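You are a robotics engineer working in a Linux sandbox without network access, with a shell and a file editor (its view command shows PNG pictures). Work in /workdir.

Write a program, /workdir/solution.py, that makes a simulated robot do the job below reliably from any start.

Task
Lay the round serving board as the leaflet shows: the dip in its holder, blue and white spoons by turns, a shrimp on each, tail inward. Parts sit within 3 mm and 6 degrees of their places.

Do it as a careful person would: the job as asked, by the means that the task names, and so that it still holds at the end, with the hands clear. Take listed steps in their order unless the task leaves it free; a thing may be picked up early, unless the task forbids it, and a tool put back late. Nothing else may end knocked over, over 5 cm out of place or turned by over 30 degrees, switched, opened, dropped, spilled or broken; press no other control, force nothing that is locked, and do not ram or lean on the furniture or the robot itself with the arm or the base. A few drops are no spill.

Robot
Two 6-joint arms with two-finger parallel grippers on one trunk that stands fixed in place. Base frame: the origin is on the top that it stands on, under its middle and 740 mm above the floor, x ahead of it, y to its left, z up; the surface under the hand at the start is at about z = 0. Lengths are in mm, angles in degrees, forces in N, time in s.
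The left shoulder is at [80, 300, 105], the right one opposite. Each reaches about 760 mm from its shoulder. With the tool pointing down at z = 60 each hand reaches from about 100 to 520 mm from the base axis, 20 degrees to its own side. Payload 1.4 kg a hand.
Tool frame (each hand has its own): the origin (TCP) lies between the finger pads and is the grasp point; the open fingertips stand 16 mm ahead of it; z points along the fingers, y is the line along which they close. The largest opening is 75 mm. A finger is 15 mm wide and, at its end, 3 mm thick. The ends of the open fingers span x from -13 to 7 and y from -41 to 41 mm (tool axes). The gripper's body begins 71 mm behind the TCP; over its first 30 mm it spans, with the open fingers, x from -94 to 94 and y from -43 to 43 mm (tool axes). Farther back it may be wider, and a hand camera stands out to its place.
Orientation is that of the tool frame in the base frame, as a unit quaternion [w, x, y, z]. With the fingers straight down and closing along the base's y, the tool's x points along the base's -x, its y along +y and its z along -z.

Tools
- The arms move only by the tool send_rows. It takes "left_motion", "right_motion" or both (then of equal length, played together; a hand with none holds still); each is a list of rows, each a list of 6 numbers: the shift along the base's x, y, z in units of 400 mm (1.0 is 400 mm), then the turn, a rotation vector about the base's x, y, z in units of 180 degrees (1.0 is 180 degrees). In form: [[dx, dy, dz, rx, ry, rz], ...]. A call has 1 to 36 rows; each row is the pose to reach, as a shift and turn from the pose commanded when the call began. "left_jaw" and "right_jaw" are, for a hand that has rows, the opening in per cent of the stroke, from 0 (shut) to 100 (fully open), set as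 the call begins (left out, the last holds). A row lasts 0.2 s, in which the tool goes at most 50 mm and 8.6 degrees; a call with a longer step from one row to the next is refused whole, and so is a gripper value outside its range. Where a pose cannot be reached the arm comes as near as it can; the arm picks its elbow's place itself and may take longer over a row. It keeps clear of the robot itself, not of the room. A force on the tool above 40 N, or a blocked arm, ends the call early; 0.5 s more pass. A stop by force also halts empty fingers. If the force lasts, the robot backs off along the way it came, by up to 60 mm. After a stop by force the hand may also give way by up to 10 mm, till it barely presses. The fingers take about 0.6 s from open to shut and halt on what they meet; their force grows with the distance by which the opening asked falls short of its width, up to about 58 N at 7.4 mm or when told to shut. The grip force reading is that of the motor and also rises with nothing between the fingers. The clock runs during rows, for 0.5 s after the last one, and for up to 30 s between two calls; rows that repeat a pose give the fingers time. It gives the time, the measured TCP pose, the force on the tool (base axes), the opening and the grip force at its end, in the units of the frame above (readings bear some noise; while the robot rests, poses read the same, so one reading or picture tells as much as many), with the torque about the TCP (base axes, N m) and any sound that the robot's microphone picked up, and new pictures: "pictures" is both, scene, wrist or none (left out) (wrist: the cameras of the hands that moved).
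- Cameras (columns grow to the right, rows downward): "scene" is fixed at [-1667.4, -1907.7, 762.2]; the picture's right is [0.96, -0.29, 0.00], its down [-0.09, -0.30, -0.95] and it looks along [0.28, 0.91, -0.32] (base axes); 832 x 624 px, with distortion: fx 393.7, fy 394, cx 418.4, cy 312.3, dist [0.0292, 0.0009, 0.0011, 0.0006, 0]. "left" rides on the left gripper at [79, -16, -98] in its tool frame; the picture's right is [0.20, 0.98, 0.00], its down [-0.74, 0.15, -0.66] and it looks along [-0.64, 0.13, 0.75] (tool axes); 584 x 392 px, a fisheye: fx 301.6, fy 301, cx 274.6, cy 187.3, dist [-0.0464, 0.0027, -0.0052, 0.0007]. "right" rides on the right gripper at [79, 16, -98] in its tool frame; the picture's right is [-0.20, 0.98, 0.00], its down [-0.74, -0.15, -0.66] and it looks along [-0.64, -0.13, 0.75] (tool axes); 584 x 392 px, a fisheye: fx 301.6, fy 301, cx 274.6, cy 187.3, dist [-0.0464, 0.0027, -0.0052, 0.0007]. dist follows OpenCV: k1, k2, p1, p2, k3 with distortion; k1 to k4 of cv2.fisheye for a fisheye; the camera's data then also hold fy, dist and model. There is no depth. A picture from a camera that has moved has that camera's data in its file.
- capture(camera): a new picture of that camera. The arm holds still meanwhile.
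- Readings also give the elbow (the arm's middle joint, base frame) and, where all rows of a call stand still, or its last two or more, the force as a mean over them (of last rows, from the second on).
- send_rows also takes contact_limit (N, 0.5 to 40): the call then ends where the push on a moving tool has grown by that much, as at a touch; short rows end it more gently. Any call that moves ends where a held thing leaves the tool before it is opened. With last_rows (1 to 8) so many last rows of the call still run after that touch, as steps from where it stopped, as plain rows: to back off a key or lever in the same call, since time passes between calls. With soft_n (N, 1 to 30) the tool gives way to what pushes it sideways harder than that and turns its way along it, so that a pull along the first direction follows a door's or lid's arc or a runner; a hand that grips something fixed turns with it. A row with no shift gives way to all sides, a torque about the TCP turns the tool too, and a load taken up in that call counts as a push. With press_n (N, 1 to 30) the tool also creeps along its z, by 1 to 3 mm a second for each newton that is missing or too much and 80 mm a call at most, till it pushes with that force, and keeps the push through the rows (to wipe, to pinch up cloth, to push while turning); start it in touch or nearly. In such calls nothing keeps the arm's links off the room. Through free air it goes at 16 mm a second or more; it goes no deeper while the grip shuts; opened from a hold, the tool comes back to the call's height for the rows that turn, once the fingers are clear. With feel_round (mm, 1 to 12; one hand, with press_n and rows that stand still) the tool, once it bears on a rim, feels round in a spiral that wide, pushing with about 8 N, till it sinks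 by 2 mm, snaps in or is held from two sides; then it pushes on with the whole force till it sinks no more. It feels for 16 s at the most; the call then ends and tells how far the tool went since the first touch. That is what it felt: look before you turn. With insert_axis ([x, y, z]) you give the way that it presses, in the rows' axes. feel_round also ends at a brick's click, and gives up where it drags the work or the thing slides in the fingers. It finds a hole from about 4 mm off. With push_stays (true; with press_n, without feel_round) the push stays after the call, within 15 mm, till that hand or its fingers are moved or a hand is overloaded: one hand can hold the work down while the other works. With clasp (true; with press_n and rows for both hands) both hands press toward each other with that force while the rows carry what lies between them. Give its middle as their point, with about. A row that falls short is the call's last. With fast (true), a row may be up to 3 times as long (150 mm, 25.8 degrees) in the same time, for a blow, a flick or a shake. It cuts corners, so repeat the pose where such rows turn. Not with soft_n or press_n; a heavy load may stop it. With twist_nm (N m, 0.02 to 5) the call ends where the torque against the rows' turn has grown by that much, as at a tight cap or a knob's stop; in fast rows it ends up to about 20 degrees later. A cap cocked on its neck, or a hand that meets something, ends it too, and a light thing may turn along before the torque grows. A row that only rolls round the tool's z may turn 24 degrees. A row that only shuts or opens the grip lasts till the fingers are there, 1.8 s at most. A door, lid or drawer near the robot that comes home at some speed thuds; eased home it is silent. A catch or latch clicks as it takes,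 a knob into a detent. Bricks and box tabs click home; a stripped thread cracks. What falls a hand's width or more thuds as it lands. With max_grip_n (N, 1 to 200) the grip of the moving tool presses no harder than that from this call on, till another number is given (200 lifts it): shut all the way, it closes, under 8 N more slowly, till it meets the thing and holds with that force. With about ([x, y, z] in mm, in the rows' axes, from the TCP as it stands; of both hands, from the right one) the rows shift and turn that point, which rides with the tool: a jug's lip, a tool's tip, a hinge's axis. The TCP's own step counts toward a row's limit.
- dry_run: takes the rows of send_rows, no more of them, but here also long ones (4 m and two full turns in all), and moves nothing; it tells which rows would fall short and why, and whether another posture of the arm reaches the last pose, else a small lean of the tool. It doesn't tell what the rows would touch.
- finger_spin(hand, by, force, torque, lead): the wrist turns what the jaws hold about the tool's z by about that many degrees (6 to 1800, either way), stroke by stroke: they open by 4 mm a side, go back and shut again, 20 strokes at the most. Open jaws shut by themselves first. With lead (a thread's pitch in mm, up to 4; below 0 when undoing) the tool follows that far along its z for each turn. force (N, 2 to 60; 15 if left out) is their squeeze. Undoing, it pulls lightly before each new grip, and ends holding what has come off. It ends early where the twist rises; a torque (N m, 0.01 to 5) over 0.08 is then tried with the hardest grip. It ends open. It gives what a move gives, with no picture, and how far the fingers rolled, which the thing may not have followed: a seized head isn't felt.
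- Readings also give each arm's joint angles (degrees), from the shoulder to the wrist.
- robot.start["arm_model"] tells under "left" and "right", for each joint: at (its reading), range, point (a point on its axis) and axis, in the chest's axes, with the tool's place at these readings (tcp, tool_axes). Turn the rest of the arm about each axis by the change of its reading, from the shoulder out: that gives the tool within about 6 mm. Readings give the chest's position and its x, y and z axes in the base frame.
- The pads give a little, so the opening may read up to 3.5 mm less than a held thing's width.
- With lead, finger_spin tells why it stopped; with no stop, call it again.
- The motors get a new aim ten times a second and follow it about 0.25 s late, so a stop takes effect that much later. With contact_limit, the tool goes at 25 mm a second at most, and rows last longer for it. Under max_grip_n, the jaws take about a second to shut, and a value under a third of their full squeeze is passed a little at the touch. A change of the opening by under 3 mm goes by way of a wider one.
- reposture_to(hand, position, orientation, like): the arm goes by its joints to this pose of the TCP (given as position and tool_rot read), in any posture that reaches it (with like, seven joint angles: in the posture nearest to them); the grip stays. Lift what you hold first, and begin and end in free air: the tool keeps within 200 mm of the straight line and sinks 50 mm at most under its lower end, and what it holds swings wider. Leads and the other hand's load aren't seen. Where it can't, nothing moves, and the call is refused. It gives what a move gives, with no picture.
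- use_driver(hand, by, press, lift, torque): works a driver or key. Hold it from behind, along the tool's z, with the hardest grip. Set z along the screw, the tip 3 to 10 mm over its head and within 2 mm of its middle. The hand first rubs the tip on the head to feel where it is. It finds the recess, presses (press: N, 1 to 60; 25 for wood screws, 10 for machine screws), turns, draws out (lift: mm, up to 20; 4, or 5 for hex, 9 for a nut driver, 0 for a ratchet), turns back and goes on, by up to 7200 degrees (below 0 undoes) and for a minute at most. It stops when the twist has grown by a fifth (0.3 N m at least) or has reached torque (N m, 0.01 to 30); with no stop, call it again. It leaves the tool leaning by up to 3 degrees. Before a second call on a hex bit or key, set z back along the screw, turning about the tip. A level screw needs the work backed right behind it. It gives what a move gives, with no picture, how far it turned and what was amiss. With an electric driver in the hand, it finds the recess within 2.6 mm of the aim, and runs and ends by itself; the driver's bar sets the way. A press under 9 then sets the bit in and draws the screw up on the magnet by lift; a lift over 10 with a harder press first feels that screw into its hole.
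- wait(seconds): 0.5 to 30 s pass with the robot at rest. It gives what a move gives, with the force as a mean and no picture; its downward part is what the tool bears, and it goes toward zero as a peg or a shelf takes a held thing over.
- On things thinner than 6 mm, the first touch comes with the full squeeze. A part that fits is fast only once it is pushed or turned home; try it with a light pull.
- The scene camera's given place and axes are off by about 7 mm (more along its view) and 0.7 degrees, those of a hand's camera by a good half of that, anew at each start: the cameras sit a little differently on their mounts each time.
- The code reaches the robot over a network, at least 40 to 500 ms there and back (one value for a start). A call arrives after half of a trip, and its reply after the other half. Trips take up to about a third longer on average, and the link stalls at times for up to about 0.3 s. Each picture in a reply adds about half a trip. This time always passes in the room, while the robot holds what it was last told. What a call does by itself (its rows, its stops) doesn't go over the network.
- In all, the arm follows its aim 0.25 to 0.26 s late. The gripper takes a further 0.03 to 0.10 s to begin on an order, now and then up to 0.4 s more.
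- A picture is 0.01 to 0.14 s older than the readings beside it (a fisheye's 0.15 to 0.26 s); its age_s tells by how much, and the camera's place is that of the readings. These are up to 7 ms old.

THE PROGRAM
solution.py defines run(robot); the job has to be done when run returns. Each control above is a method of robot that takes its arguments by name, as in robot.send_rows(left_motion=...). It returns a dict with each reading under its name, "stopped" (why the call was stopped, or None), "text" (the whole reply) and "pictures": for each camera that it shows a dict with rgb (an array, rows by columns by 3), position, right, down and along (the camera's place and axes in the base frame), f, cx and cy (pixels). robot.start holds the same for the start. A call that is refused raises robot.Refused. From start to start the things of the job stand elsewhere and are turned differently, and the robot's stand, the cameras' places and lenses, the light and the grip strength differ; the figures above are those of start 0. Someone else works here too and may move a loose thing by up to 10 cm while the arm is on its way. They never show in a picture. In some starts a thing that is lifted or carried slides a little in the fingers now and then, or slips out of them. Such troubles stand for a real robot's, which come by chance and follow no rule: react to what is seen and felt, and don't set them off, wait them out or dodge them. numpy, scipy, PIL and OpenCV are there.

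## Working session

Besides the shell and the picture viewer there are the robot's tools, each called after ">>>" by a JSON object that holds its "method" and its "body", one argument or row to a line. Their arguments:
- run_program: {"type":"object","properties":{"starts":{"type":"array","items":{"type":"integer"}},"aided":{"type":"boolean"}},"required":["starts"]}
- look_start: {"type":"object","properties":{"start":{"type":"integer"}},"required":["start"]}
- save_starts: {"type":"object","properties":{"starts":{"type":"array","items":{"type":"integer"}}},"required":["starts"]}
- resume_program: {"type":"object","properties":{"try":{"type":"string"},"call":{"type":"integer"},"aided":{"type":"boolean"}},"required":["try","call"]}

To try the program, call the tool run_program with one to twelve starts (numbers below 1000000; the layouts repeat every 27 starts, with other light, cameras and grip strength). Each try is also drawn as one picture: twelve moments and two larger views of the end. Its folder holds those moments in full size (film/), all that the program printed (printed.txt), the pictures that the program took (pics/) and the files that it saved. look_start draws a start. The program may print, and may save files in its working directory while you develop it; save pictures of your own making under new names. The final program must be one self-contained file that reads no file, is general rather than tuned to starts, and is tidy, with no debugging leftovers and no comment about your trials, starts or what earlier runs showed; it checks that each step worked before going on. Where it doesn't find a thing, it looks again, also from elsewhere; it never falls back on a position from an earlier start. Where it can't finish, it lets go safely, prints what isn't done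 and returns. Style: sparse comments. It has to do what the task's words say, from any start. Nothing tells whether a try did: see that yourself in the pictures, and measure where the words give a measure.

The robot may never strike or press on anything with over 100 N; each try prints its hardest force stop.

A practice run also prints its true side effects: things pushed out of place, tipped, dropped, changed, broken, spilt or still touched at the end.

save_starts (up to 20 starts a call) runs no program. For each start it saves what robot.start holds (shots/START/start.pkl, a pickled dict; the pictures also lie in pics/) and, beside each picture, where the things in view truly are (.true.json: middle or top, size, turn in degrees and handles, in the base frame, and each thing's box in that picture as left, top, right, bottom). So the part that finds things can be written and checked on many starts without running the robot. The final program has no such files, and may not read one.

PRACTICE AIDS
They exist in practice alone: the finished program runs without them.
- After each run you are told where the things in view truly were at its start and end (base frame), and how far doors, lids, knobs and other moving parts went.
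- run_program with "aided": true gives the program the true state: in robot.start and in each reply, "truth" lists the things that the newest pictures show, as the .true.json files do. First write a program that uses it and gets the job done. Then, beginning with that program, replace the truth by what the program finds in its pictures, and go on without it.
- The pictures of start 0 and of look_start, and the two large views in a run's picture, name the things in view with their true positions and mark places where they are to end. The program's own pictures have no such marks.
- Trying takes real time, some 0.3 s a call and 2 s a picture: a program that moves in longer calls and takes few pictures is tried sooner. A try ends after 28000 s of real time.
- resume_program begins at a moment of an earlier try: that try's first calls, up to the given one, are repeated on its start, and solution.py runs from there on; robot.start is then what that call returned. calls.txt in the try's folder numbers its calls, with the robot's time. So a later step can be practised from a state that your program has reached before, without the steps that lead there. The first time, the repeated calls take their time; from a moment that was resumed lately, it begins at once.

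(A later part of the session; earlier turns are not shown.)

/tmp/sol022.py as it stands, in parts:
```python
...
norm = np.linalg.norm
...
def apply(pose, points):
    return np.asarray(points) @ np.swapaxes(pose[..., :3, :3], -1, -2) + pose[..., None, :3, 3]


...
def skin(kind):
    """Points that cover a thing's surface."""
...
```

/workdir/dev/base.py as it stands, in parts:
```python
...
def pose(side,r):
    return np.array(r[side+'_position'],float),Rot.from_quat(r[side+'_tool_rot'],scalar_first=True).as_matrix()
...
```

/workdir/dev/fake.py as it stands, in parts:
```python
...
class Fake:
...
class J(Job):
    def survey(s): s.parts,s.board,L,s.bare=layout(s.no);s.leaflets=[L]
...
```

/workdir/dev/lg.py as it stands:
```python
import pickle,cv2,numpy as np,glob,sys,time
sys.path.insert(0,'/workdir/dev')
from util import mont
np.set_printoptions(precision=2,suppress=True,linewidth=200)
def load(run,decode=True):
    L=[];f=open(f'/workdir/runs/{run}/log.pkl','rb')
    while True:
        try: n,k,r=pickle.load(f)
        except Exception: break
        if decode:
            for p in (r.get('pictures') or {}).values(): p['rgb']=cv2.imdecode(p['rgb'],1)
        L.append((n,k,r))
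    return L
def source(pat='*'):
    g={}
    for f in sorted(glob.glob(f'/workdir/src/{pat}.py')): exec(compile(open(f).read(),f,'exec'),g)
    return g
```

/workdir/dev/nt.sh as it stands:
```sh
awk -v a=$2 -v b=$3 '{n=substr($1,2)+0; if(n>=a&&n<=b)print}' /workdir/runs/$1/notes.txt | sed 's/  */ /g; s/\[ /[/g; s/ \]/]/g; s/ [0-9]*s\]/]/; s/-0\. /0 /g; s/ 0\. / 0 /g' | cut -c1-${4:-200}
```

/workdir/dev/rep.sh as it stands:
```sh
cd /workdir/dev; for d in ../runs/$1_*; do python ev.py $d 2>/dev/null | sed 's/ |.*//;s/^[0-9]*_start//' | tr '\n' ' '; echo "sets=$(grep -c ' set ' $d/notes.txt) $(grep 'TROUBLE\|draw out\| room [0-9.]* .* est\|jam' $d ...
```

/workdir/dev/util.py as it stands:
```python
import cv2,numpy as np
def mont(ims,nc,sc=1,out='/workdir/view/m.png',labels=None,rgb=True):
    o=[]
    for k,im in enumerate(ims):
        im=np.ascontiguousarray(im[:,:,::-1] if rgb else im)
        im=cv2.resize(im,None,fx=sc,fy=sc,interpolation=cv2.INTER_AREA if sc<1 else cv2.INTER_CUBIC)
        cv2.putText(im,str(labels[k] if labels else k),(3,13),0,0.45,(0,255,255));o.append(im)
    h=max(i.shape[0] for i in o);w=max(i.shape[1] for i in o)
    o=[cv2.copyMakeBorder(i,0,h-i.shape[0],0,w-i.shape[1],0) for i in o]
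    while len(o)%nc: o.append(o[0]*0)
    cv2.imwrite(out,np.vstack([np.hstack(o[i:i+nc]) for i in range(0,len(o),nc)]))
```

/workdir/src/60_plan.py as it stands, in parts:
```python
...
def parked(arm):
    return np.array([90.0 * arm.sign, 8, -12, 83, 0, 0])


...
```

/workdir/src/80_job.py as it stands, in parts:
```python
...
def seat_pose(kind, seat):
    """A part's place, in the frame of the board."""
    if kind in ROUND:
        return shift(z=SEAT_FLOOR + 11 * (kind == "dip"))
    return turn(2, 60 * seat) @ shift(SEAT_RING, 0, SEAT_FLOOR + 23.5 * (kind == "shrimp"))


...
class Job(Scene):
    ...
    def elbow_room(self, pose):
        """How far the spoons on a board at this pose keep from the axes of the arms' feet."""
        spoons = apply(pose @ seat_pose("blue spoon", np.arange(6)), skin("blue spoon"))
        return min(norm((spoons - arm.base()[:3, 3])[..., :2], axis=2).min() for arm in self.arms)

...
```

```bash
cd /workdir && sh dev/nt.sh 027_start88 570 583 170; sh dev/nt.sh 027_start88 638 653 170;  sh dev/nt.sh 027_start88 938 960 170; sh dev/nt.sh 027_start88 970 1200 150 | grep -v '  *miss\| board 0\|gauge\|locate\|inspect.* [0-4] 0'
```

```text
[570] set 0.94 [0.2 -0.8 0 0 0 -0.8] | err [-0.1 0.9 -0.] yaw 0.2 true tilt 0 z [27.0, 56.0]
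[570] plan shrimp [244.2 -553.8 13.3] seat 3 [inf 3.1]
[570] fetch right [180. 0 8.] [-43.2 22.3 12.9 60. -9.2 -53.1]
[572] locate 1 0.88 [0. 0.3 -0.1 0 0 -0.4] est-true [1. -1.9 0.2] yaw 0.7 tilt 0.0/0 z [0.0, 29.0]
[574] locate 2 0.85 [-0.2 0.4 0 0. 0 -0.] est-true [1.1 -2.4 0.2] yaw 0.7 tilt 0.1/0 z [0.0, 29.0]
[574] miss 25 [-1.3 -1.9 1.1 -0.5 0.3 -0.2]
[576] locate 3 0.9 [0.5 -0.3 0.4 -0.1 -0.1 0.] est-true [0.7 -2. 0.6] yaw 0.7 tilt 0.1/0 z [0.0, 29.0]
[576] miss 0 [-0.6 -1.4 1.1 -0.2 0 -0.2]
[578] locate 4 0.84 [-0.1 -0.1 0 0 0 -0.] est-true [0.8 -1.9 0.5] yaw 0.7 tilt 0.1/0 z [0.0, 29.0]
[578] miss 0 [-0.7 -0.5 1.1 0.1 0 -0.]
[580] closed 25.5 0.84 [0.2 0.1 0.8 -0.6 0.1 0.] est-true [0.5 -2.6 -0.5] yaw 0.7 tilt 0.3/0 z [0.0, 29.0]
[580] draw out [-16. 0 0.] 69.5 18.0
[583] gauge 25.5 0.87 0.88 [0.2 0 -0.3 1.2 0.2 0.4]
[583] deliver 3 [193.6 -330.3 40.5] [-15.3 -8.7 42. 65.5 -1.5 10.3]
[639] locate 1 0.93 [0.9 1.4 0 0. 0 -5.] est-true [-1.8 -1.6 0.5] yaw 0.6 tilt 0.0/0 z [27.0, 56.0]
[641] locate 2 0.9 [-0.2 0.6 0 0.1 0 -0.1] est-true [-2.3 -1.7 0.5] yaw 0.6 tilt 0.1/0 z [27.0, 56.0]
[641] miss 25 [1. -0.4 1.6 -0.4 -0.2 0.1]
[643] locate 3 0.79 [1. -0.4 0.1 -0.1 -0.1 -0.1] est-true [-1.9 -0.8 -0.4] yaw 0.5 tilt 0.1/2 z [27.0, 57.0]
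[643] miss 0 [1. -0.5 -0.3 -0.3 0.1 -0.]
[645] closed 31.5 0.8 [2. 2.8 -0.6 -1.5 0.1 -0.9] est-true [-1.9 -1. -2.2] yaw -0.4 tilt 1.5/9 z [27.0, 61.0]
[647] gauge 21.2 0.0 0.0 [0 0.1 4.5 -59.7 -5.8 0.2]
[647] deliver 5 [289.4 -470.7 40.5] [-41.9 10.2 20.3 58.8 -1.8 42.7]
[649] TROUBLE Astray('the shrimp is not in the fingers')
[653] plan shrimp [366.3 -507.1 12.6] seat 5 [inf inf]
[653] fetch right [-125. 9. 0.] [-25.5 29.2 1.4 68.3 -6.1 -111.9]
[938] closed 26.0 0.88 [0.3 -0.1 3.2 0.7 -0.3 0.2] est-true [-0.1 4.1 0.2] yaw 0.2 tilt 0.4/2 z [0.0, 30.0]
[940] gauge 26.0 0.8 0.9 [-0.1 0 -0.5 2.2 -0.3 -0.2]
[940] deliver 5 [289.4 -470.7 40.5] [-41.2 12.7 18.3 60.2 -3. 44.6]
[942] gauge 26.0 0.82 0.88 [0. 0.1 -0.7 -0.7 -2.4 -0.3]
[942] board 0.19 0.89 [(0.36, 0.25)] [0.9 0.5 0 0.1 -0.1 -0.] | err [0.6 0.5 0.8] yaw 0.9 true tilt 2 z [84.0, 115.0]
[944] gauge 26.0 0.22 0.77 TAKEN [0.1 -0.5 0 5.9 5.6 -0.]
[944] board 0.27 0.88 [(0.41, 0.26)] [2.2 0.8 -0.3 0 -0.2 0.4] | err [0.6 0.3 -2.] yaw 0.7 true tilt 9 z [39.0, 78.0]
[944] miss [5.9 0.9 -4.8 -5.7 -6.9 -0.]
[944] TROUBLE Astray('the shrimp has slid in the fingers')
[945] deliver 5 [289.4 -470.7 40.5] [-40.6 5. 26.6 51.3 -3.9 45.1]
[947] gauge 26.0 0.61 0.84 TAKEN [0. 0.1 0.3 -1.5 5.5 0.1]
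[947] board 0.22 0.9 [(0.38, 0.57)] [1.2 0 -0.2 0 0 0.] | err [0.4 0.2 -1.3] yaw 0.3 true tilt 7 z [85.0, 118.0]
[949] gauge 26.0 0.7 0.77 [-0.1 0.6 -1.3 2.1 1.1 0.1]
[949] board 0.22 0.87 [(0.45, 0.3)] [1. -0.3 0 0.1 -0.1 0.1] | err [0.3 -0.2 -0.7] yaw 0.9 true tilt 1 z [41.0, 71.0]
[949] miss [0.6 -0.5 -3.8 0.1 -0.5 0.1]
[951] gauge 26.0 0.75 0.75 [0 0.4 0.2 0.5 1.4 0.3]
[951] board 0.21 0.85 [(0.46, 0.4)] [1.3 -0.4 -0.1 0.1 -0.1 -0.] | err [0.3 0.2 -0.7] yaw 0.3 true tilt 1 z [38.0, 68.0]
[951] miss [0.7 -0.9 -0.8 0.1 -0.7 -0.3]
[953] gauge 26.0 0.78 0.77 [-0.1 0.4 0.3 0.6 1.2 0.2]
[953] board 0.2 0.85 [(0.49, 0.45)] [1.3 -0.2 -0.1 0.1 -0.1 0.1] | err [0.8 0.6 -1.4] yaw 0.1 true tilt 1 z [38.0, 68.0]
[953] miss [0.4 -0.2 -0.2 0 -0.6 -0.1]
[957] set 0.14 [0 1. 0 0 0 0.2] | err [-5.7 -1.2 -5.] yaw -4.8 true tilt 55 z [20.0, 72.0]
[970] plan blue spoon [288.1 -471. 18.5] seat 5 [inf 4.4]
[970] fetch right [0 0 8.] [-38.7 22.6 8.4 68.9 -4.9 33.4]
[976] TROUBLE Astray('the blue spoon is not where it was')
[981] plan blue spoon [277.9 -465.6 23.4] seat 5 [inf inf]
[981] fetch right [28. 9. -24.] [-29.6 19.1 12.1 64.8 -14.8 13.1]
[997] closed 43.0 0.56 [-2.9 -2.9 -1.9 -0.6 -1. 2.3] est-true [1.4 -4. -0.8] yaw -4.9 tilt 34.1/37 z [-11.0, 75.0]
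[997] draw out [-34.6 -20. 0.] 384.22 158.18
[1000] deliver 5 [289.6 -470.5 17.] [-39.1 -7.7 42.3 30.3 -2.4 22.8]
[1018] set 0.29 [1.9 -0.2 0 0. 0 0.] | err [-1.8 -2.4 0.] yaw -8.0 true tilt 10 z [7.0, 61.0]
[1031] inspect blue spoon 5 0.51 0.68 free 3.27 9.36 fault 1.56 [-4.1 1.1 9.3] | err [1.5 0.2 -1.1] yaw 1.4 true tilt 10 z [7.0, 61.0]
[1031] plan blue spoon [290.4 -466.1 20.3] seat 5 [inf 2.3]
[1031] fetch right [0 0 -0.] [-43. 20.3 11.6 65.9 3. 32.9]
[1039] closed 42.8 0.55 [1.4 0.2 0.2 0.1 -0.4 -0.1] est-true [-3.4 0.4 0.1] yaw 0.5 tilt 9.3/10 z [6.0, 61.0]
[1041] deliver 5 [289.6 -470.2 17.] [-41.2 12.7 20.2 57.9 -2.6 44.3]
[1055] set 0.69 [-0.9 0.2 0.1 0 0 0.9] | err [0.7 1.1 0.] yaw -0.1 true tilt 0 z [17.0, 51.0]
[1064] inspect blue spoon 5 0.57 0.56 free 2.15 9.46 fault 0.19 [0 -0.7 0.5] | err [0.7 0.8 0.] yaw -0.5 true tilt 0 z [17.0, 51.0]
[1064] plan shrimp [199.8 -429.7 40.5] seat 4 [inf 1.2]
[1064] fetch right [0 0 8.] [-60.9 -16.1 46.9 60.3 5. 83.7]
[1078] closed 31.5 0.84 [1.1 3. -0.5 -0.7 -0.1 -0.8] est-true [1.8 -1.1 -2.7] yaw -0.4 tilt 1.2/8 z [27.0, 61.0]
[1080] deliver None [186.3 -557.9 13.5] [-73.6 15.5 21.6 57.4 3.8 50.9]
[1082] TROUBLE Astray('the shrimp is not in the fingers')
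[1088] plan shrimp [202.5 -429.4 41.] seat 4 [inf 1.8]
[1088] fetch right [0 0 8.] [-62.6 -14.1 46.2 60.1 7.9 79.]
[1104] closed 25.5 0.7 [-0.1 -0.1 0.6 14.5 -0.3 2.4] est-true [1. -3. -2.3] yaw 2.7 tilt 14.7/24 z [23.0, 68.0]
[1106] deliver 4 [201.3 -427.6 40.5] [-59.9 -2.6 37.8 69.9 4.7 88.3]
[1120] set 0.75 [-0.8 -3.9 0 0 -0.1 1.3] | err [0.2 -0.3 -5.] yaw 0.3 true tilt 9 z [26.0, 66.0]
[1120] plan shrimp [296. -467.3 41.4] seat 5 [inf 4.5]
[1120] fetch right [0 0 -8.] [-40.9 16.1 13.7 63.8 -0.2 38.4]
[1128] closed 26.0 0.27 [1.4 -0.1 1.1 -76. 0 -1.4] est-true [-3.3 0 4.1] yaw 0.3 tilt 76.8/0 z [27.0, 56.0]
[1130] deliver None [324.6 -201.9 13.5] [16.5 7.7 29.7 44.8 -2. 29.2]
[1141] plan shrimp [325.9 -201.6 13.5] seat 5 [inf 4.3]
[1141] fetch right [0 0 -0.] [16.2 15.7 20.2 54.6 -2. 29.8]
[1143] TROUBLE Astray('the shrimp has turned over')
[1144] plan shrimp [325.7 -201. 13.9] seat 5 [inf 1.2]
[1144] fetch right [0 0 -0.] [16.4 15.7 20.1 54.7 -2. 29.4]
[1152] closed 25.8 0.86 [1. 0.2 -0.7 0.2 -0.2 0.6] est-true [-4.7 2.2 -0.3] yaw 0.4 tilt 0.2/0 z [0.0, 29.0]
[1152] draw out [8. 0 0.] 28.91 14.0
[1155] deliver 5 [289.6 -470.1 40.5] [-41.2 11.7 18.5 60.4 -2.8 45.]
[1167] set 0.94 [-0.7 -0.1 0 0.1 -0.1 -0.] | err [0.6 -0.4 0.] yaw 1.0 true tilt 0 z [27.0, 56.0]
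[1180] inspect blue spoon 5 0.86 0.82 free 0.35 1.56 fault 1.13 [0.4 -0.4 4.7] | err [0.9 0.7 0.] yaw 0.7 true tilt 0 z [17.0, 51.0]
[1180] inspect shrimp 5 0.9 0.9 free -0.0 1.04 fault 0.39 [0.1 -0.9 0.1] | err [0.4 -0.5 0.] yaw 1.1 true tilt 0 z [27.0, 56.0]
[1180] plan white spoon [202.1 -425.7 19.1] seat 4 [inf 2.6]
[1180] fetch right [180. 0 8.] [-29.6 -6.8 40.7 62. -1.4 -71.3]
[1190] closed 42.8 0.92 [0.7 -0.1 0.1 -0.2 -0.5 -0.8] est-true [0.3 -3.1 -1.] yaw 0.3 tilt 8.9/9 z [7.0, 60.0]
[1192] deliver 4 [201.2 -427.4 17.] [-23.5 -7. 42.7 58.7 -9.1 -58.4]
```

```bash
cd /workdir && cat src/40_shapes.py; cat dev/pv.py; cat dev/fake.py | head -120
```

```text
# The things: convex pieces, each with the colour that it shows at its outline

BOARD_RADIUS, BOARD_TOP, SEAT_RING, SEAT_FLOOR = 135.0, 23.0, 98.0, 17.0


def ring(a, b, z, count=36):
    t = np.linspace(0, 2 * np.pi, count, endpoint=False)
    return np.stack([a * np.cos(t), b * np.sin(t), np.full(count, z)], 1)


def lathe(profile, stretch=1.0, count=36):
    return np.vstack([ring(stretch * r, r, z, count) for r, z in profile])


def roll_shape(sections):
    return np.vstack([ring(r, .93 * r, x, 20)[:, [2, 0, 1]] + (0, 0, z) for x, r, z in sections])


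def corners(xs, ys, zs):
    return np.array(list(itertools.product(xs, ys, zs)), float)


def spoon_shape(colour):
    bowl = np.vstack([ring(*size) for size in (
        (33, 21.9, 19.5), (33.2, 22, 18.3), (31.1, 20.2, 10.8), (27.6, 17.5, 6.8), (22, 13.2, 0))])
    handle = [corners([x], [-y, y], [z - 2.1, z]) for x, y, z in (
        (31, 7.7, 17.7), (42, 6.9, 24.9), (52, 6.7, 30.3), (62, 7.3, 33),
        (72, 8.2, 34), (81, 8.2, 32.9), (84.8, 3.2, 33.2))]
    return [(colour, bowl)] + [(colour, np.vstack(pair)) for pair in zip(handle, handle[1:])]


def shrimp_shape():
    body = roll_shape([(-22, 11.1, 0), (-16, 13.5, 0), (16, 13.3, 0), (22, 10.8, 0)])
    neck = roll_shape([(-21, 7.9, -.4), (-35, 3.5, 6.9)])
    fin = np.array([(x, y, 6.7 - .49 * (x + 35) + z) for z in (-.8, .8) for x, y in (
        (-34, 0), (-35, 3.1), (-41, 7.8), (-46.1, 8.9), (-49.2, 6), (-47.7, 0))])
    return [("crust", body), ("flesh", neck), ("tail", fin), ("tail", fin * (1, -1, 1))]


def finger_shape(opening):
    cuts = [np.vstack([corners([x0], [y, y0], [z]), corners([x1], [y, y1], [z])])
            for z, x0, x1, y, y0, y1 in (
                (13.05, -3.8, 3.8, 0, 2, 2), (12.05, -7.1, 6.3, 0, 2.6, 2.6),
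                (-13.15, -28.7, 5.6, .7, 6.7, 7.4), (-55.15, -66.3, 6, 3.5, 22, 24.5),
                (-72, -100, 7, 3.5, 24, 27))]
    return [("black", (np.vstack(piece) + (0, opening / 2, 0)) * (1, side, 1))
            for side in (-1, 1) for piece in (cuts[:3], cuts[2:])]


def rim(a, b, z, poses=np.eye(4)):
    """Points on the edge of a hollow, and directions along it."""
    along = ring(-b, -a, 0) @ turn(2, 90)[:3, :3] @ np.swapaxes(poses[..., :3, :3], -1, -2)
    return np.c_[apply(poses, ring(a, b, z)).reshape(-1, 3), along.reshape(-1, 3)]


RIMS = {
    "board": ("wood", np.vstack([rim(23.5, 23.5, BOARD_TOP),
                                 rim(23.35, 14.5, BOARD_TOP, turn(2, 60 * np.arange(6)) @ shift(SEAT_RING))])),
    "holder": ("lip", rim(25.5, 25.5, 27.8)),
    "dip": ("white", rim(21.65, 21.65, 41)),
}
SHAPES = {
    "board": [("wood", lathe([(134.7, BOARD_TOP - 1.15), (134.7, 0)], count=120))],
    "leaflet": [("white", np.vstack([corners([-6, 190], [-220, 220], [0]), corners([184], [-220, 220], [265])]))],
    "holder": [("copper", lathe([(28.7, 27.8), (28.1, 7)])), ("copper", lathe([(21, 7), (21, .8)]))],
    "dip": [("white", lathe([(24.3, 41), (24.1, 1.4)]))],
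    "blue spoon": spoon_shape("blue"),
    "white spoon": spoon_shape("white"),
    "shrimp": shrimp_shape(),
}
PARTS = {"holder": 1, "dip": 1, "blue spoon": 3, "white spoon": 3, "shrimp": 6}
REST_HEIGHT = {"shrimp": 13.5}
ROUND = ("holder", "dip")


@functools.cache
def skin(kind):
    """Points that cover a thing's surface."""
    step = {"board": 7.0, "leaflet": 12.0}.get(kind, 4.0)
    cover = []
    for _, points in SHAPES[kind]:
        grid = corners(*(np.arange(lo, hi + step, step) for lo, hi in zip(points.min(0), points.max(0))))
        faces = ConvexHull(points).equations
        depth = grid @ faces[:, :3].T + faces[:, 3]
        near = abs(depth.max(1)) <= step / 2
        cover += [points, (grid - depth.max(1)[:, None] * faces[depth.argmax(1), :3])[near]]
    return np.vstack(cover)


class Thing:
    def __init__(self, kind, pose, shape=None):
        self.kind, self.pose = kind, pose
        self.shape = shape or SHAPES[kind]
        self.points = np.vstack([points for _, points in self.shape])
        self.hidden_below = BOARD_TOP - 3 if kind == "board" else -np.inf
        self.seat, self.riders = None, []

    def move(self, pose):
        for rider in self.riders:
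            rider.pose = pose @ inv(self.pose) @ rider.pose
        self.pose = pose

    @property
    def middle(self):
        return apply(self.pose, [(self.points.min(0) + self.points.max(0)) / 2])[0]


from lg import *
ims=[];C={}
for a in sys.argv[3:]:
    run,idx=a.split(':');L=C[run]=C.get(run) or load(run,False)
    for i in idx.split(','):
        for p in L[int(i)][2]['pictures'].values():
            im=cv2.imdecode(p['rgb'],1);cv2.putText(im,a.split(':')[0]+':'+i,(5,385),0,.6,(255,255,0),1);ims.append(im)
mont(ims,int(sys.argv[1]),float(sys.argv[2]))
from lg import *
G=source('[1-8]0*');globals().update(G)
import os,json,v2,traceback
v2.Thing=Thing
class Fake:
    class Refused(Exception): pass
    def __init__(s,start):
        s.start=start;s.q={};s.m={};s.w={'left':75,'right':75};s.t=0;s.n=0
    def send_rows(s,pictures='none',**k):
        r={'text':'','stopped':None,'pictures':s.start['pictures']};s.n+=1
        for side,sg in(('left',1),('right',-1)):
            if side+'_motion' not in k: continue
            P=last=links(s.q[side])[3]
            for x in k[side+'_motion']:
                T=nudge(P,np.array(x)*np.repeat([400,180],3));d=between(last,T);last=T
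                assert norm(d[:3])<50 and norm(d[3:])<8.6,d
                m=s.m.get(side,s.q[side]);A=joints_for(T)-m;f=FRICTION+np.eye(6)[1]*.6*np.sin(np.radians(max(m[1],-20)));s.m[side]=m+A-np.clip(A,-f,f)*.9
            s.t+=.5+.2*len(k[side+'_motion'])
            q=s.q[side]=joints_for(T);assert joint_room(q)>-3,q;q=s.m[side]
            if side+'_jaw' in k: s.w[side]=k[side+'_jaw']*.75 or WIDTH[s.job.kind]+8*s.job.askew
            r[side+'_joint angles']=[-sg*q[0],q[1],0,q[2]+90,q[3],sg*q[4]+90,-sg*q[5]];r[side+'_position']=T[:3,3]+[60,300*sg,105];r[side+'_gripper_width']=s.w[side]
        return r
def layout(s):
    T=json.load(open(glob.glob(f'/workdir/shots/{s}/pics/*left*.true.json')[0]))['things']
    if s<12: T=T+[t for n,k,r in load('011_start%d'%(27+s),False) for t in r['truth']]
    o=v2.truth_things(T);B=[t for t in o if t.kind=='board'][0];o.remove(B)
    lf=[t for t in T if 'leaf' in t['name'] and abs(t['centre'][1]-B.pose[1,3])<150]
    L=Thing('leaflet',shift(*lf[0]['centre'][:2])@turn(2,lf[0]['yaw']+90)@shift(-90) if lf else shift(510,B.pose[1,3]-30*(s==26)))
    bare=np.ones(TABLE.shape[:2]);bare[TABLE[...,0]<40]=0
    d=cKDTree(np.vstack([apply(t.pose,skin(t.kind)) for t in o+[B,L]])[:,:2]).query(TABLE[...,:2],distance_upper_bound=10)[0];bare[d<8]=0
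    for t in T:
        if 'tray' in t['name']:
            p=apply(inv(shift(*t['centre'])@turn(2,t['yaw'])),TABLE.reshape(-1,3)).reshape(TABLE.shape);bare[(abs(p[...,:2])<np.array(t['size'][:2])/2).all(-1)]=0
    return o,B,L,bare
class V:
    def __init__(s,arm): s.tool=arm.tool()
    def sights(s,*a): return []
    free=None
    def hide(s,*a): pass
    def clearness(s,*a): return 1
    def update(s): pass
G['turn_over']=lambda *a:0;G['adjust']=lambda *a,**k:[];G['track']=lambda v,t,h,*a:t.move(h) or [];G['agreement']=lambda *a:1
class J(Job):
    def survey(s): s.parts,s.board,L,s.bare=layout(s.no);s.leaflets=[L]
    def search(s,*a): pass
    def follow_board(s,*a): pass
    def vacant(s,k): return Job.vacant(s,k) if any(p.seat is None for p in s.of(k)) else []
    def look(s,arm): drive({arm:[arm.aim]});return V(arm)
    def fetch(s,part,arm,grip,opening):
        s.kind=part.kind;s.askew=part.kind not in ROUND and abs(wrap(yaw_of(grip),180))>10;Job.fetch(s,part,arm,grip,opening)
if __name__=='__main__':
  for no in [int(x) for x in sys.argv[1:]]:
    r=Fake(pickle.load(open(f'/workdir/shots/{no}/start.pkl','rb')));j=r.job=J(r);j.no=no;out=[]
    for a in j.arms: a.q=a.aim=r.q[a.side]=parked(a)
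    def note(w,*a):
        if os.environ.get('V') and w in('  miss',' deliver'): print(w,*a)
        if w=='make room': out.append('ROOM %.0f %s %s %s'%(a[0],a[1].round(),a[2].round(),a[3].round(1)))
        if w==' draw out': out.append('OUT%s %.0f>%.0f'%(a[0][:2].round(),a[1],a[2]))
        if w=='TROUBLE': out.append('!!'+a[0][-18:])
        if w==' deliver': out.append(j.load.kind[0]+j.arm.side[0].upper()+(str(a[0]) if a[0] is not None else str(a[1][:2].round())))
    G['note']=note;t=time.time()
    try: j.work();j.finish()
    except Trouble: pass
    except Exception: traceback.print_exc(limit=-2)
    print(no,*out,'robot %.0f s, cpu %.0f'%(r.t,time.time()-t),flush=True)
```

```bash
cd /workdir && for f in runs/0[12]*/notes.txt; do awk -v f=$f '/plan shrimp/{on=($0~/ (3[89]|4[0-3])\.[0-9]* *\] seat/)} on&&/closed/{print f, $0; on=0}' $f; done | sed 's/  */ /g;s/runs\///;s/\/notes.txt//' | cut -c1-150; cd dev && python pv.py 3 .9 027_start88:641,643,645,647,942,944
```

```text
021_start20 [511 1083s] closed 25.7 0.26 [ 0.2 2. -0.6 0.6 0.6 -0.1] est-true [-0.6 12.4 -0.6] yaw 0.5 tilt 0.0/5 z [27.0, 58.0]
021_start20 [531 1123s] closed 32.2 0.82 [ 0.6 -3. -0.6 -0.2 0.6 0.3] est-true [-8.2 -5.8 -0.7] yaw 0.7 tilt 0.7/5 z [27.0, 60.0]
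021_start20 [553 1172s] closed 24.8 0.73 [ 0.9 0.1 -1.4 -0.6 -1.4 0.1] est-true [-10.6 -5. 2.4] yaw -0.9 tilt 17.6/24 z [23.0, 62.0]
021_start26 [689 1394s] closed 25.2 0.35 [-0.5 0.2 -0.9 -0. -0.2 -2.5] est-true [-4.8 0.8 -0.7] yaw -1.6 tilt 0.2/10 z [25.0, 59.0]
021_start26 [709 1431s] closed 26.1 0.26 [ 1.7 -0.6 -1. 0. -0.2 0.4] est-true [ 3.8 -4. 0.4] yaw 0.7 tilt 0.0/0 z [27.0, 56.0]
021_start26 [795 1590s] closed 24.9 0.25 [-0.8 1.9 1.9 -2.4 0.5 0.5] est-true [-4.2 4.2 0.5] yaw 0.1 tilt 17.2/34 z [22.0, 61.0]
021_start26 [910 1826s] closed 25.8 0.27 [-0.4 3.2 -0.5 0.4 0. 1.6] est-true [-4.5 4.6 -0.4] yaw 0.8 tilt 3.9/1 z [27.0, 56.0]
022_start14 [594 1230s] closed 25.5 0.3 [ 1.2 -0.1 -0. 1.4 0.1 -2. ] est-true [-24.3 0.6 5.4] yaw 178.1 tilt 10.3/72 z [23.0, 60.0]
022_start14 [639 1317s] closed 31.0 0.43 [ 0.2 2.1 -0.3 -8.8 -0.1 -2.4] est-true [-24.1 1.8 -1.4] yaw 178.6 tilt 9.7/71 z [26.0, 61.0]
022_start14 [655 1349s] closed 25.7 0.68 [ 0.4 -0. -0.5 -1. 0.1 0.3] est-true [-2.2 1.8 0.3] yaw 0.0 tilt 1.0/0 z [27.0, 56.0]
022_start14 [719 1461s] closed 24.9 0.3 [ -0.6 1.3 0.1 -39.2 1.3 -3.4] est-true [ 0.4 -0.8 -5. ] yaw -3.5 tilt 39.1/129 z [22.0, 69.0]
022_start14 [751 1530s] closed 25.7 0.52 [ 2. 0.1 0.1 -40.5 -0.4 0.8] est-true [1.2 2. 1.1] yaw 1.7 tilt 40.8/100 z [24.0, 60.0]
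022_start61 [519 1006s] closed 25.0 0.85 [ 0.4 0.1 -0.8 16.2 0.1 -1. ] est-true [-3.2 -0.6 0. ] yaw 0.3 tilt 15.9/14 z [25.0, 60.0]
027_start41 [530 1337s] closed 25.9 0.65 [ 0.6 -0.1 0.3 0.5 0.1 -0.7] est-true [-1.5 1.1 1.1] yaw 0.0 tilt 0.3/0 z [27.0, 56.0]
027_start63 [449 969s] closed 25.5 0.73 [ 0.2 0. -0.7 -1. 0.2 -0.8] est-true [-2. -1.8 -0.7] yaw -0.5 tilt 1.0/2 z [26.0, 57.0]
027_start88 [645 1257s] closed 31.5 0.8 [ 2. 2.8 -0.6 -1.5 0.1 -0.9] est-true [-1.9 -1. -2.2] yaw -0.4 tilt 1.5/9 z [27.0, 61.0]
027_start88 [1078 2163s] closed 31.5 0.84 [ 1.1 3. -0.5 -0.7 -0.1 -0.8] est-true [ 1.8 -1.1 -2.7] yaw -0.4 tilt 1.2/8 z [27.0, 61.0]
027_start88 [1104 2212s] closed 25.5 0.7 [-0.1 -0.1 0.6 14.5 -0.3 2.4] est-true [ 1. -3. -2.3] yaw 2.7 tilt 14.7/24 z [23.0, 68.0]
027_start88 [1128 2249s] closed 26.0 0.27 [ 1.4 -0.1 1.1 -76. 0. -1.4] est-true [-3.3 0. 4.1] yaw 0.3 tilt 76.8/0 z [27.0, 56.0]
027_start88 [1236 2459s] closed 25.8 0.8 [ 1. 0.1 -0.5 1. -0.7 0.8] est-true [ 1.9 3.5 -1.5] yaw 1.1 tilt 0.6/4 z [26.0, 57.0]
027_start88 [1260 2500s] closed 25.5 0.74 [ 0. 0.1 -0.2 -7.9 -0.7 -0.3] est-true [-0. -1.5 4.8] yaw 0.3 tilt 10.2/1 z [27.0, 56.0]
027_start88 [1296 2564s] closed 25.5 0.86 [ 1. -0.4 -1. -1.4 -0.1 -1.3] est-true [ 1.4 -2.6 -1.7] yaw -0.5 tilt 0.8/6 z [26.0, 59.0]
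```

View /workdir/view/m.png

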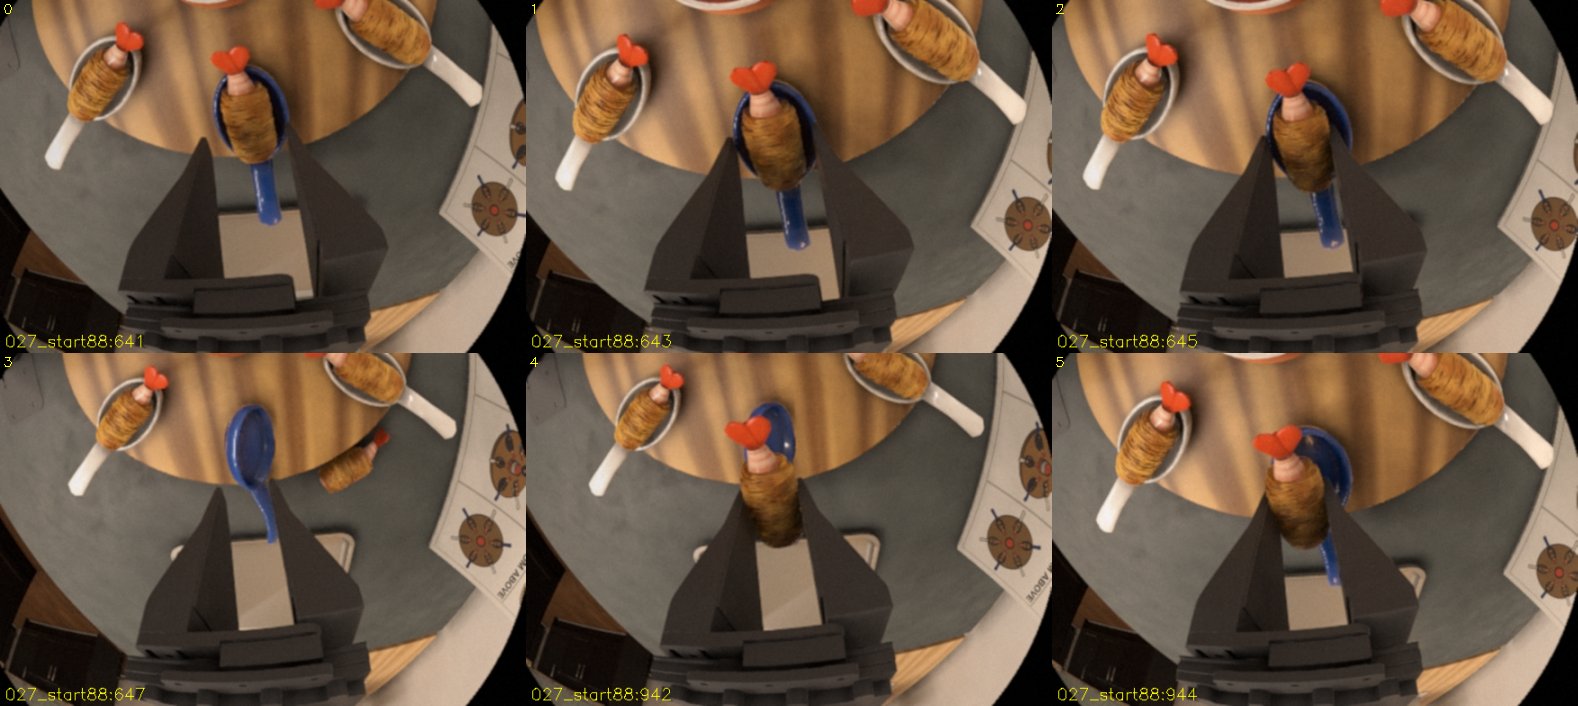

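```bash
cd /workdir/dev && cat lg.py notes.py | head -90; cat > w1.py <<'E'
from lg import *
L=load(sys.argv[1],False);x,y=float(sys.argv[2]),float(sys.argv[3]);last=None
for i,(n,k,r) in enumerate(L):
    if not int(sys.argv[5])<=i<=int(sys.argv[6]): continue
    for t in r.get('truth') or []:
        if sys.argv[4] in t['name'] and np.hypot(t['centre'][0]-x,t['centre'][1]-y)<30:
            s=(t['centre'],t['yaw'],t.get('tilt'))
            if s!=last: print(i,t['name'],*s)
            last=s
E
python w1.py 027_start88 291 -495 spoon 440 640; python pv.py 3 .9 027_start88:572,574,576,578,580,583
```

```text
import pickle,cv2,numpy as np,glob,sys,time
sys.path.insert(0,'/workdir/dev')
from util import mont
np.set_printoptions(precision=2,suppress=True,linewidth=200)
def load(run,decode=True):
    L=[];f=open(f'/workdir/runs/{run}/log.pkl','rb')
    while True:
        try: n,k,r=pickle.load(f)
        except Exception: break
        if decode:
            for p in (r.get('pictures') or {}).values(): p['rgb']=cv2.imdecode(p['rgb'],1)
        L.append((n,k,r))
    return L
def source(pat='*'):
    g={}
    for f in sorted(glob.glob(f'/workdir/src/{pat}.py')): exec(compile(open(f).read(),f,'exec'),g)
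    return g


np.set_printoptions(precision=1, suppress=True, linewidth=200)
_KIND={'board':'board','blue tasting':'blue spoon','white tasting':'white spoon','shrimp':'shrimp','holder':'holder','dip cup':'dip'}
_NF=None
def say(*a):
    global _NF
    _NF=_NF or open('notes.txt','w')
    print('[%d %.0fs]'%(_R.n,_R.last.get('time_s',0)),*[round(float(x),2) if isinstance(x,(float,np.floating)) else x for x in a],file=_NF,flush=True)
def versus(t,T=None):
    T=[x for x in (T or _R.last.get('truth') or []) if any(k in x['name'] and v==t.kind for k,v in _KIND.items())]
    if not T: return ''
    x=min(T,key=lambda x:norm(np.array(x['centre'])-t.middle))
    return 'est-true %s yaw %.1f tilt %.1f/%s z %s'%((t.middle-x['centre'])@turn(2,yaw_of(t.pose))[:3,:3],0 if t.kind in ROUND else wrap(yaw_of(t.pose)-x['yaw'],60 if t.kind=='board' else 360),tilt_of(t.pose),x['tilt'],x['foot_top_z'])
def relative(t,b):
    T=_R.last.get('truth') or [];B=[x for x in _R.seen if 'board' in x['name']][-1]
    T=[x for x in T if any(k in x['name'] and v==t.kind for k,v in _KIND.items())]
    if not T: return ''
    dy=wrap(yaw_of(b.pose)-B['yaw'],60);m=apply(level(b.pose,0)@inv(b.pose),[t.pose[:3,3]+t.pose[:3,:3]@_OFF[t.kind]])[0]-b.pose[:3,3]*(1,1,0)+np.array(B['centre'])*(1,1,0)
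    x=min(T,key=lambda x:norm(x['centre']-m))
    return '| err %s yaw %.1f true tilt %s z %s'%(m-x['centre'],0 if t.kind in ROUND else wrap(yaw_of(t.pose)-x['yaw']-dy),x['tilt'],x['foot_top_z'])
_OFF={'holder':(0,0,14),'dip':(0,0,20.5),'blue spoon':(25.5,0,17),'white spoon':(25.5,0,17),'shrimp':(-13.5,0,.5)}
def note(what,*a):
    if what=='survey':
        s,views=a;say('survey',len(views),'views',[(l.pose[:2,3],round(float(l.score),2)) for l in s.leaflets])
        for arm in s.arms: say(arm.side,arm.cal)
        for t in [s.board]+s.parts: say('  ',t.kind,t.pose[:3,3],yaw_of(t.pose),versus(t,_R.seen))
        _pk.dump([(x.cal,x.mount,x.grey) for x in s.arms],open('cal.pkl','wb'))
    elif what=='step':
        with open('steps.pkl','ab') as f: _pk.dump((_R.n,)+a,f)
    else: say(what,*[versus(x) if isinstance(x,Thing) else relative(*x) if isinstance(x,tuple) else x for x in a])
440 blue tasting spoon [293.0, -498.0, 34.0] -88.0 0
575 blue tasting spoon [294.0, -499.0, 34.0] -83.0 2
579 blue tasting spoon [295.0, -500.0, 34.0] -81.0 3
581 blue tasting spoon [295.0, -499.0, 34.0] -81.0 0
609 blue tasting spoon [294.0, -499.0, 34.0] -81.0 0
611 blue tasting spoon [293.0, -498.0, 92.0] -81.0 0
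613 blue tasting spoon [293.0, -497.0, 93.0] -85.0 0
615 blue tasting spoon [293.0, -497.0, 45.0] -86.0 0
617 blue tasting spoon [294.0, -498.0, 39.0] -86.0 0
619 blue tasting spoon [293.0, -497.0, 34.0] -86.0 1
621 blue tasting spoon [293.0, -497.0, 34.0] -86.0 0
```

View /workdir/view/m.png

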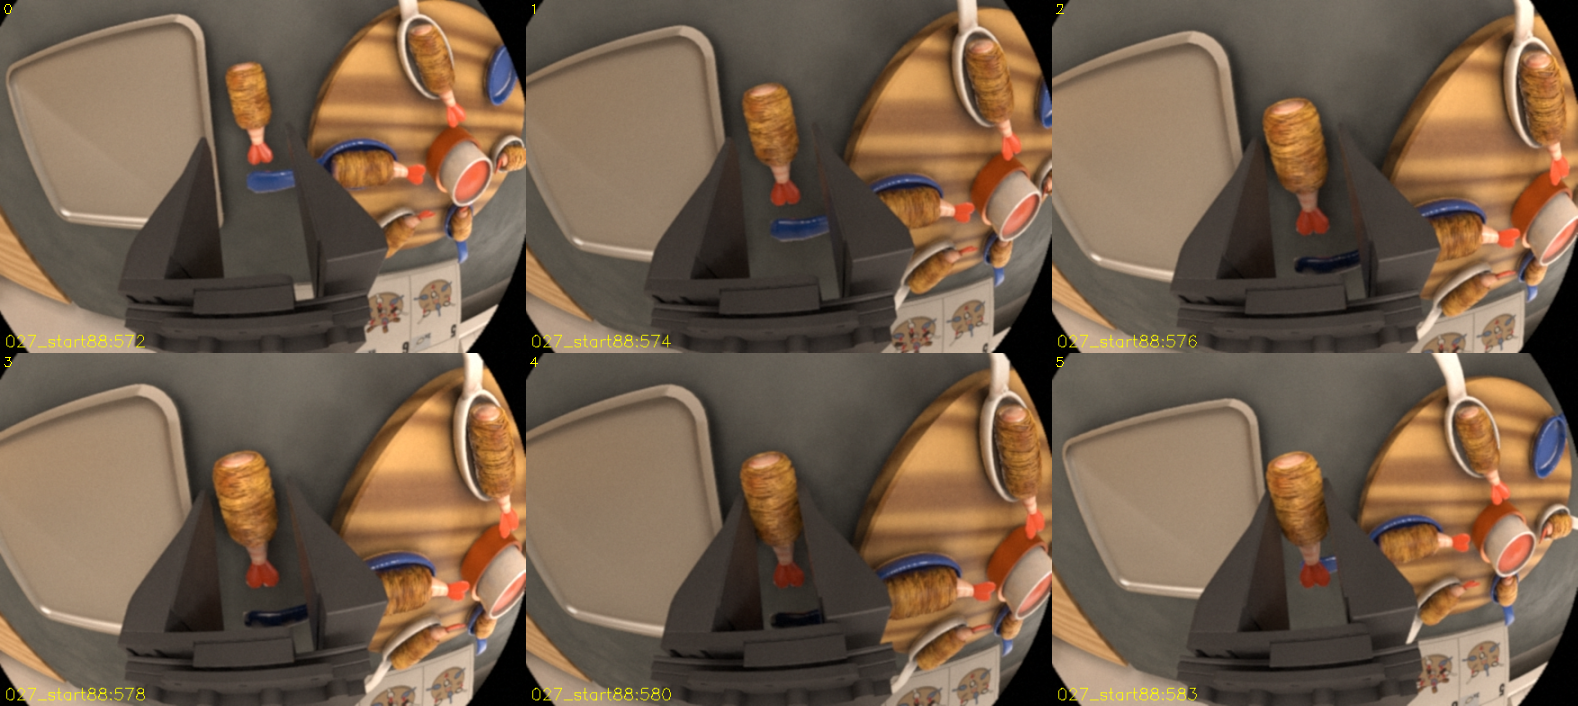

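```bash
cd /workdir/dev && cat > w2.py <<'E'
from fake import *
for no in range(27):
    r=Fake(pickle.load(open(f'/workdir/shots/{no}/start.pkl','rb')));j=r.job=J(r);j.no=no
    for a in j.arms: a.q=a.aim=r.q[a.side]=parked(a)
    j.survey();B=j.board
    sp=cKDTree(apply(B.pose@seat_pose('blue spoon',np.arange(6)),skin('blue spoon')).reshape(-1,3)[:,:2])
    o=[]
    for p in j.parts+j.leaflets:
        P=apply(p.pose,skin(p.kind))[:,:2];db=norm(P-B.pose[:2,3],axis=1).min()-135;ds=sp.query(P)[0].min()
        if db<60: o.append('%s %.0f/%.0f'%(p.kind[0],db,ds))
    print(no,len(j.parts),B.pose[:2,3],'room %.0f'%j.elbow_room(B.pose),*o)
E
python w2.py; sed -n 1,88p ../src/20_kinematics.py | grep -n -A22 'def hand_balls'
```

```text
0 14 [237. -57.] room 132 b 48/50
1 14 [ 262. -100.] room 106 b 45/58
2 14 [ 317. -366.] room 93 l 52/22
3 14 [288. 236.] room 83 b 35/17
4 14 [ 264. -376.] room 52 s 43/0 b 58/11 l 48/17
5 14 [306. 225.] room 77
6 14 [ 327. -269.] room 97 l 52/12
7 14 [ 275. -377.] room 50 s 28/0
8 14 [ 335. -357.] room 125 b 54/12 l 34/4
9 14 [279. -77.] room 139 s 22/0 b 56/27
10 14 [292.  20.] room 184
11 14 [ 264. -362.] room 41 b 47/2
12 13 [260.  34.] room 158
13 13 [270. 128.] room 115 b 50/45 l 54/7
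14 14 [ 319. -254.] room 102 s 21/0 b 53/68 b 39/26 l 50/21
15 14 [ 296. -367.] room 80 b 35/0 s 37/53
16 14 [313. 189.] room 103 l 56/22
17 14 [321. -66.] room 183 s 54/53 b 34/13 s 52/60 l 48/0
18 14 [266. 271.] room 38 b 37/65 s 29/32 b 49/2
19 13 [ 278. -343.] room 77 b 42/34
20 14 [300. 221.] room 86
21 13 [347. 242.] room 118 b 34/37 d 55/67 l 22/1
22 13 [ 315. -410.] room 96 b 52/10 b 36/27 l 54/26
23 14 [318. 210.] room 90 l 51/11
24 14 [303. 252.] room 84 b 46/0 d 37/1
25 14 [275. 249.] room 51
26 14 [327. 239.] room 128 l 42/6
74:def hand_balls(opening, sign):
75-    finger = np.vstack([
76-        beads((-5, 1.3, 10.5, 2.5), (4, 1.3, 10.5, 2.5), 3),
77-        beads((-12, 2, 3, 3), (4, 2, 3, 3), 4),
78-        beads((-22, 3.5, -9, 4), (3, 3.5, -9, 4), 4),
79-        beads((-32, 6, -23, 6), (1, 6, -23, 6), 4),
80-        beads((-48, 10, -40, 9), (-1, 10, -40, 9), 4),
81-        beads((-87, 14, -63, 12), (-3, 14, -63, 12), 6)]) + (0, opening / 2, 0, 0)
82-    side = np.vstack([finger, beads((-80, 30, -82, 15), (-8, 30, -82, 15), 4)])
83-    return np.vstack([side, side * (1, -1, 1, 1),
84-                      beads((-44, 0, -105, 32), (-44, 0, -HAND, 32), 3),
85-                      beads((0, 0, -125, 9), (60, -12 * sign, -116, 9), 4),
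86-                      [(87, -17 * sign, -108, 21)]])
87-
88-
```

```bash
cd /workdir/dev && python ev.py ../runs/027_start{48,79,44,41,63} | cut -c1-420; for s in 48 79 41 63; do echo == $s; sh nt.sh 027_start$s 0 2000 150 | grep 'inspect' | awk '{for(i=1;i<=NF;i++) if($i=="fault"&&$(i+1)>.8) print}'; done; sh nt.sh 027_start48 0 2000 150 | grep 'z \[1[0-689].0, 5[2-9]\|z \[1[89].0, 5' | head
```

```text
027_start48 n=14 alt worst 2.4 mm 3 deg | b0:2.4/2 b2:0.6/1 b4:1.5/1 d0:1.0/0 h0:1.0/0 s0:1.2/3 s1:1.4/1 s2:0.8/1 s3:0.7/1 s4:1.9/0 s5:0.8/1 w1:1.0/1 w3:0.5/1 w5:0.6/0
027_start79 n=14 alt worst 1.7 mm 5 deg | b1:0.9/0 b3:0.8/1 b5:1.0/0 d0:1.4/0 h0:1.0/0 s0:0.8/5 s1:1.0/0 s2:1.3/1 s3:1.7/1 s4:0.9/0 s5:1.0/1 w0:1.7/3 w2:1.0/0 w4:0.6/0
027_start44 n=14 alt worst 2.2 mm 2 deg | b1:1.3/0 b3:1.1/0 b5:2.2/1 d0:1.0/0 h0:1.0/0 s0:1.1/1 s1:1.1/1 s2:1.3/1 s3:1.1/2 s4:1.1/1 s5:1.8/1 w0:1.1/2 w2:1.2/0 w4:1.3/0
027_start41 n=14 alt worst 2.0 mm 1 deg | b1:1.3/0 b3:1.4/1 b5:1.4/1 d0:0.0/0 h0:1.0/0 s0:0.5/0 s1:1.5/0 s2:1.5/0 s3:2.0/0 s4:0.4/0 s5:1.4/0 w0:0.5/0 w2:1.5/0 w4:0.5/1
027_start63 n=14 alt worst 2.4 mm 1 deg | b0:2.0/0 b2:0.9/1 b4:1.0/0 d0:1.0/0 h0:1.0/0 s0:1.1/1 s1:1.8/0 s2:0.7/0 s3:0.6/0 s4:1.5/0 s5:2.4/0 w1:1.4/0 w3:1.7/0 w5:1.3/0
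== 48
== 79
[616] inspect shrimp 3 0.94 0.94 free 0.47 0.45 fault 0.97 [0.3 -0.7 -4.1] | err [0.3 -0.1 0.] yaw 0.9 true tilt 0 z [27.0, 56.0]
== 41
[520] inspect shrimp 3 0.93 0.93 free -0.2 2.24 fault 1.12 [1.3 -2.1 0.4] | err [0.4 0.2 0.] yaw -0.6 true tilt 0 z [27.0, 56.0]
[520] inspect shrimp 1 0.91 0.9 free -0.23 1.29 fault 0.88 [0.7 1.8 -0.5] | err [-0.4 0.3 0.] yaw -0.5 true tilt 0 z [27.0, 56.0]
== 63
[441] inspect shrimp 3 0.93 0.93 free -1.19 0.97 fault 1.06 [2.3 -0.7 0.3] | err [0.3 -0.8 0.] yaw 0.3 true tilt 0 z [27.0, 56.0]
[153] board 0.77 0.0 [] [-0.4 -0.7 0.3 0 0.1 0.] | err [-0.6 0.6 -2.] yaw 0.8 true tilt 1 z [19.0, 55.0]
[186] board 0.87 0.0 [] [0.4 0.5 0.2 0.1 0 0.1] | err [-0.6 0.4 -2.3] yaw 0.0 true tilt 3 z [16.0, 57.0]
[190] set 0.94 [1.2 0.5 0.1 0 -0.1 -0.3] | err [0.7 1. -1.9] yaw 0.7 true tilt 3 z [16.0, 56.0]
[229] board 0.77 0.0 [] [0.4 0.8 0.3 0.1 0 0.2] | err [-0.1 -0.2 -1.4] yaw 0.1 true tilt 1 z [18.0, 54.0]
[242] inspect blue spoon 0 0.96 0.97 free 0.33 1.45 fault 0.46 [1.1 0.5 -0.2] | err [0.6 0.7 -2.] yaw 0.8 true tilt 3 z [16.0, 56.0]
[326] inspect blue spoon 0 0.97 0.96 free 0.93 0.86 fault 0.54 [1.4 0.4 -0.3] | err [0.9 0.6 -2.] yaw 0.7 true tilt 3 z [16.0, 56.0]
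[499] inspect blue spoon 0 0.93 0.93 free 0.74 1.65 fault 0.29 [0.7 0.1 -0.4] | err [0.2 0.3 -2.] yaw 0.6 true tilt 2 z [16.0, 56.0]
```

```bash
cd /workdir/dev && cat > w3.py <<'E'
# seated things that move later
from lg import *
for run in sys.argv[1:]:
    run=run.split('/')[-1];L=load(run,False);S={};B=None;out=[]
    for i,(n,k,r) in enumerate(L):
        T=r.get('truth') or []
        B=next((t for t in T if 'board' in t['name']),B)
        if not B: continue
        for t in T:
            if 'spoon' in t['name'] and 32<t['centre'][2]<40:
                d=np.array(t['centre'][:2])-B['centre'][:2]
                if abs(np.hypot(*d)-123.5)>8: continue
                seat=int(round((np.degrees(np.arctan2(d[1],d[0]))-B['yaw'])/60))%6
                y=(t['yaw']-B['yaw']+30)%60-30
                if seat in S and i>S[seat][0]+8 and (abs(y-S[seat][1])>1.5 or abs(t['tilt']-S[seat][2])>2): out.append('%d %s(%.0f,%.0f) %.0f>%.0f t%d'%(i,t['name'][0],*t['centre'][:2],S[seat][1],y,t['tilt']))
                S[seat]=(S.get(seat,(i,))[0],y,t['tilt'])
    print(run,' | '.join(out[:8]))
E
python w3.py ../runs/02[3-7]_*
```

```text
Traceback (most recent call last):
  File "/workdir/dev/w3.py", line 4, in <module>
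    run=run.split('/')[-1];L=load(run,False);S={};B=None;out=[]
                             ~~~~^^^^^^^^^^^
  File "/workdir/dev/lg.py", line 6, in load
    L=[];f=open(f'/workdir/runs/{run}/log.pkl','rb')
           ~~~~^^^^^^^^^^^^^^^^^^^^^^^^^^^^^^^^^^^^^
FileNotFoundError: [Errno 2] No such file or directory: '/workdir/runs/023_start21/log.pkl'
```

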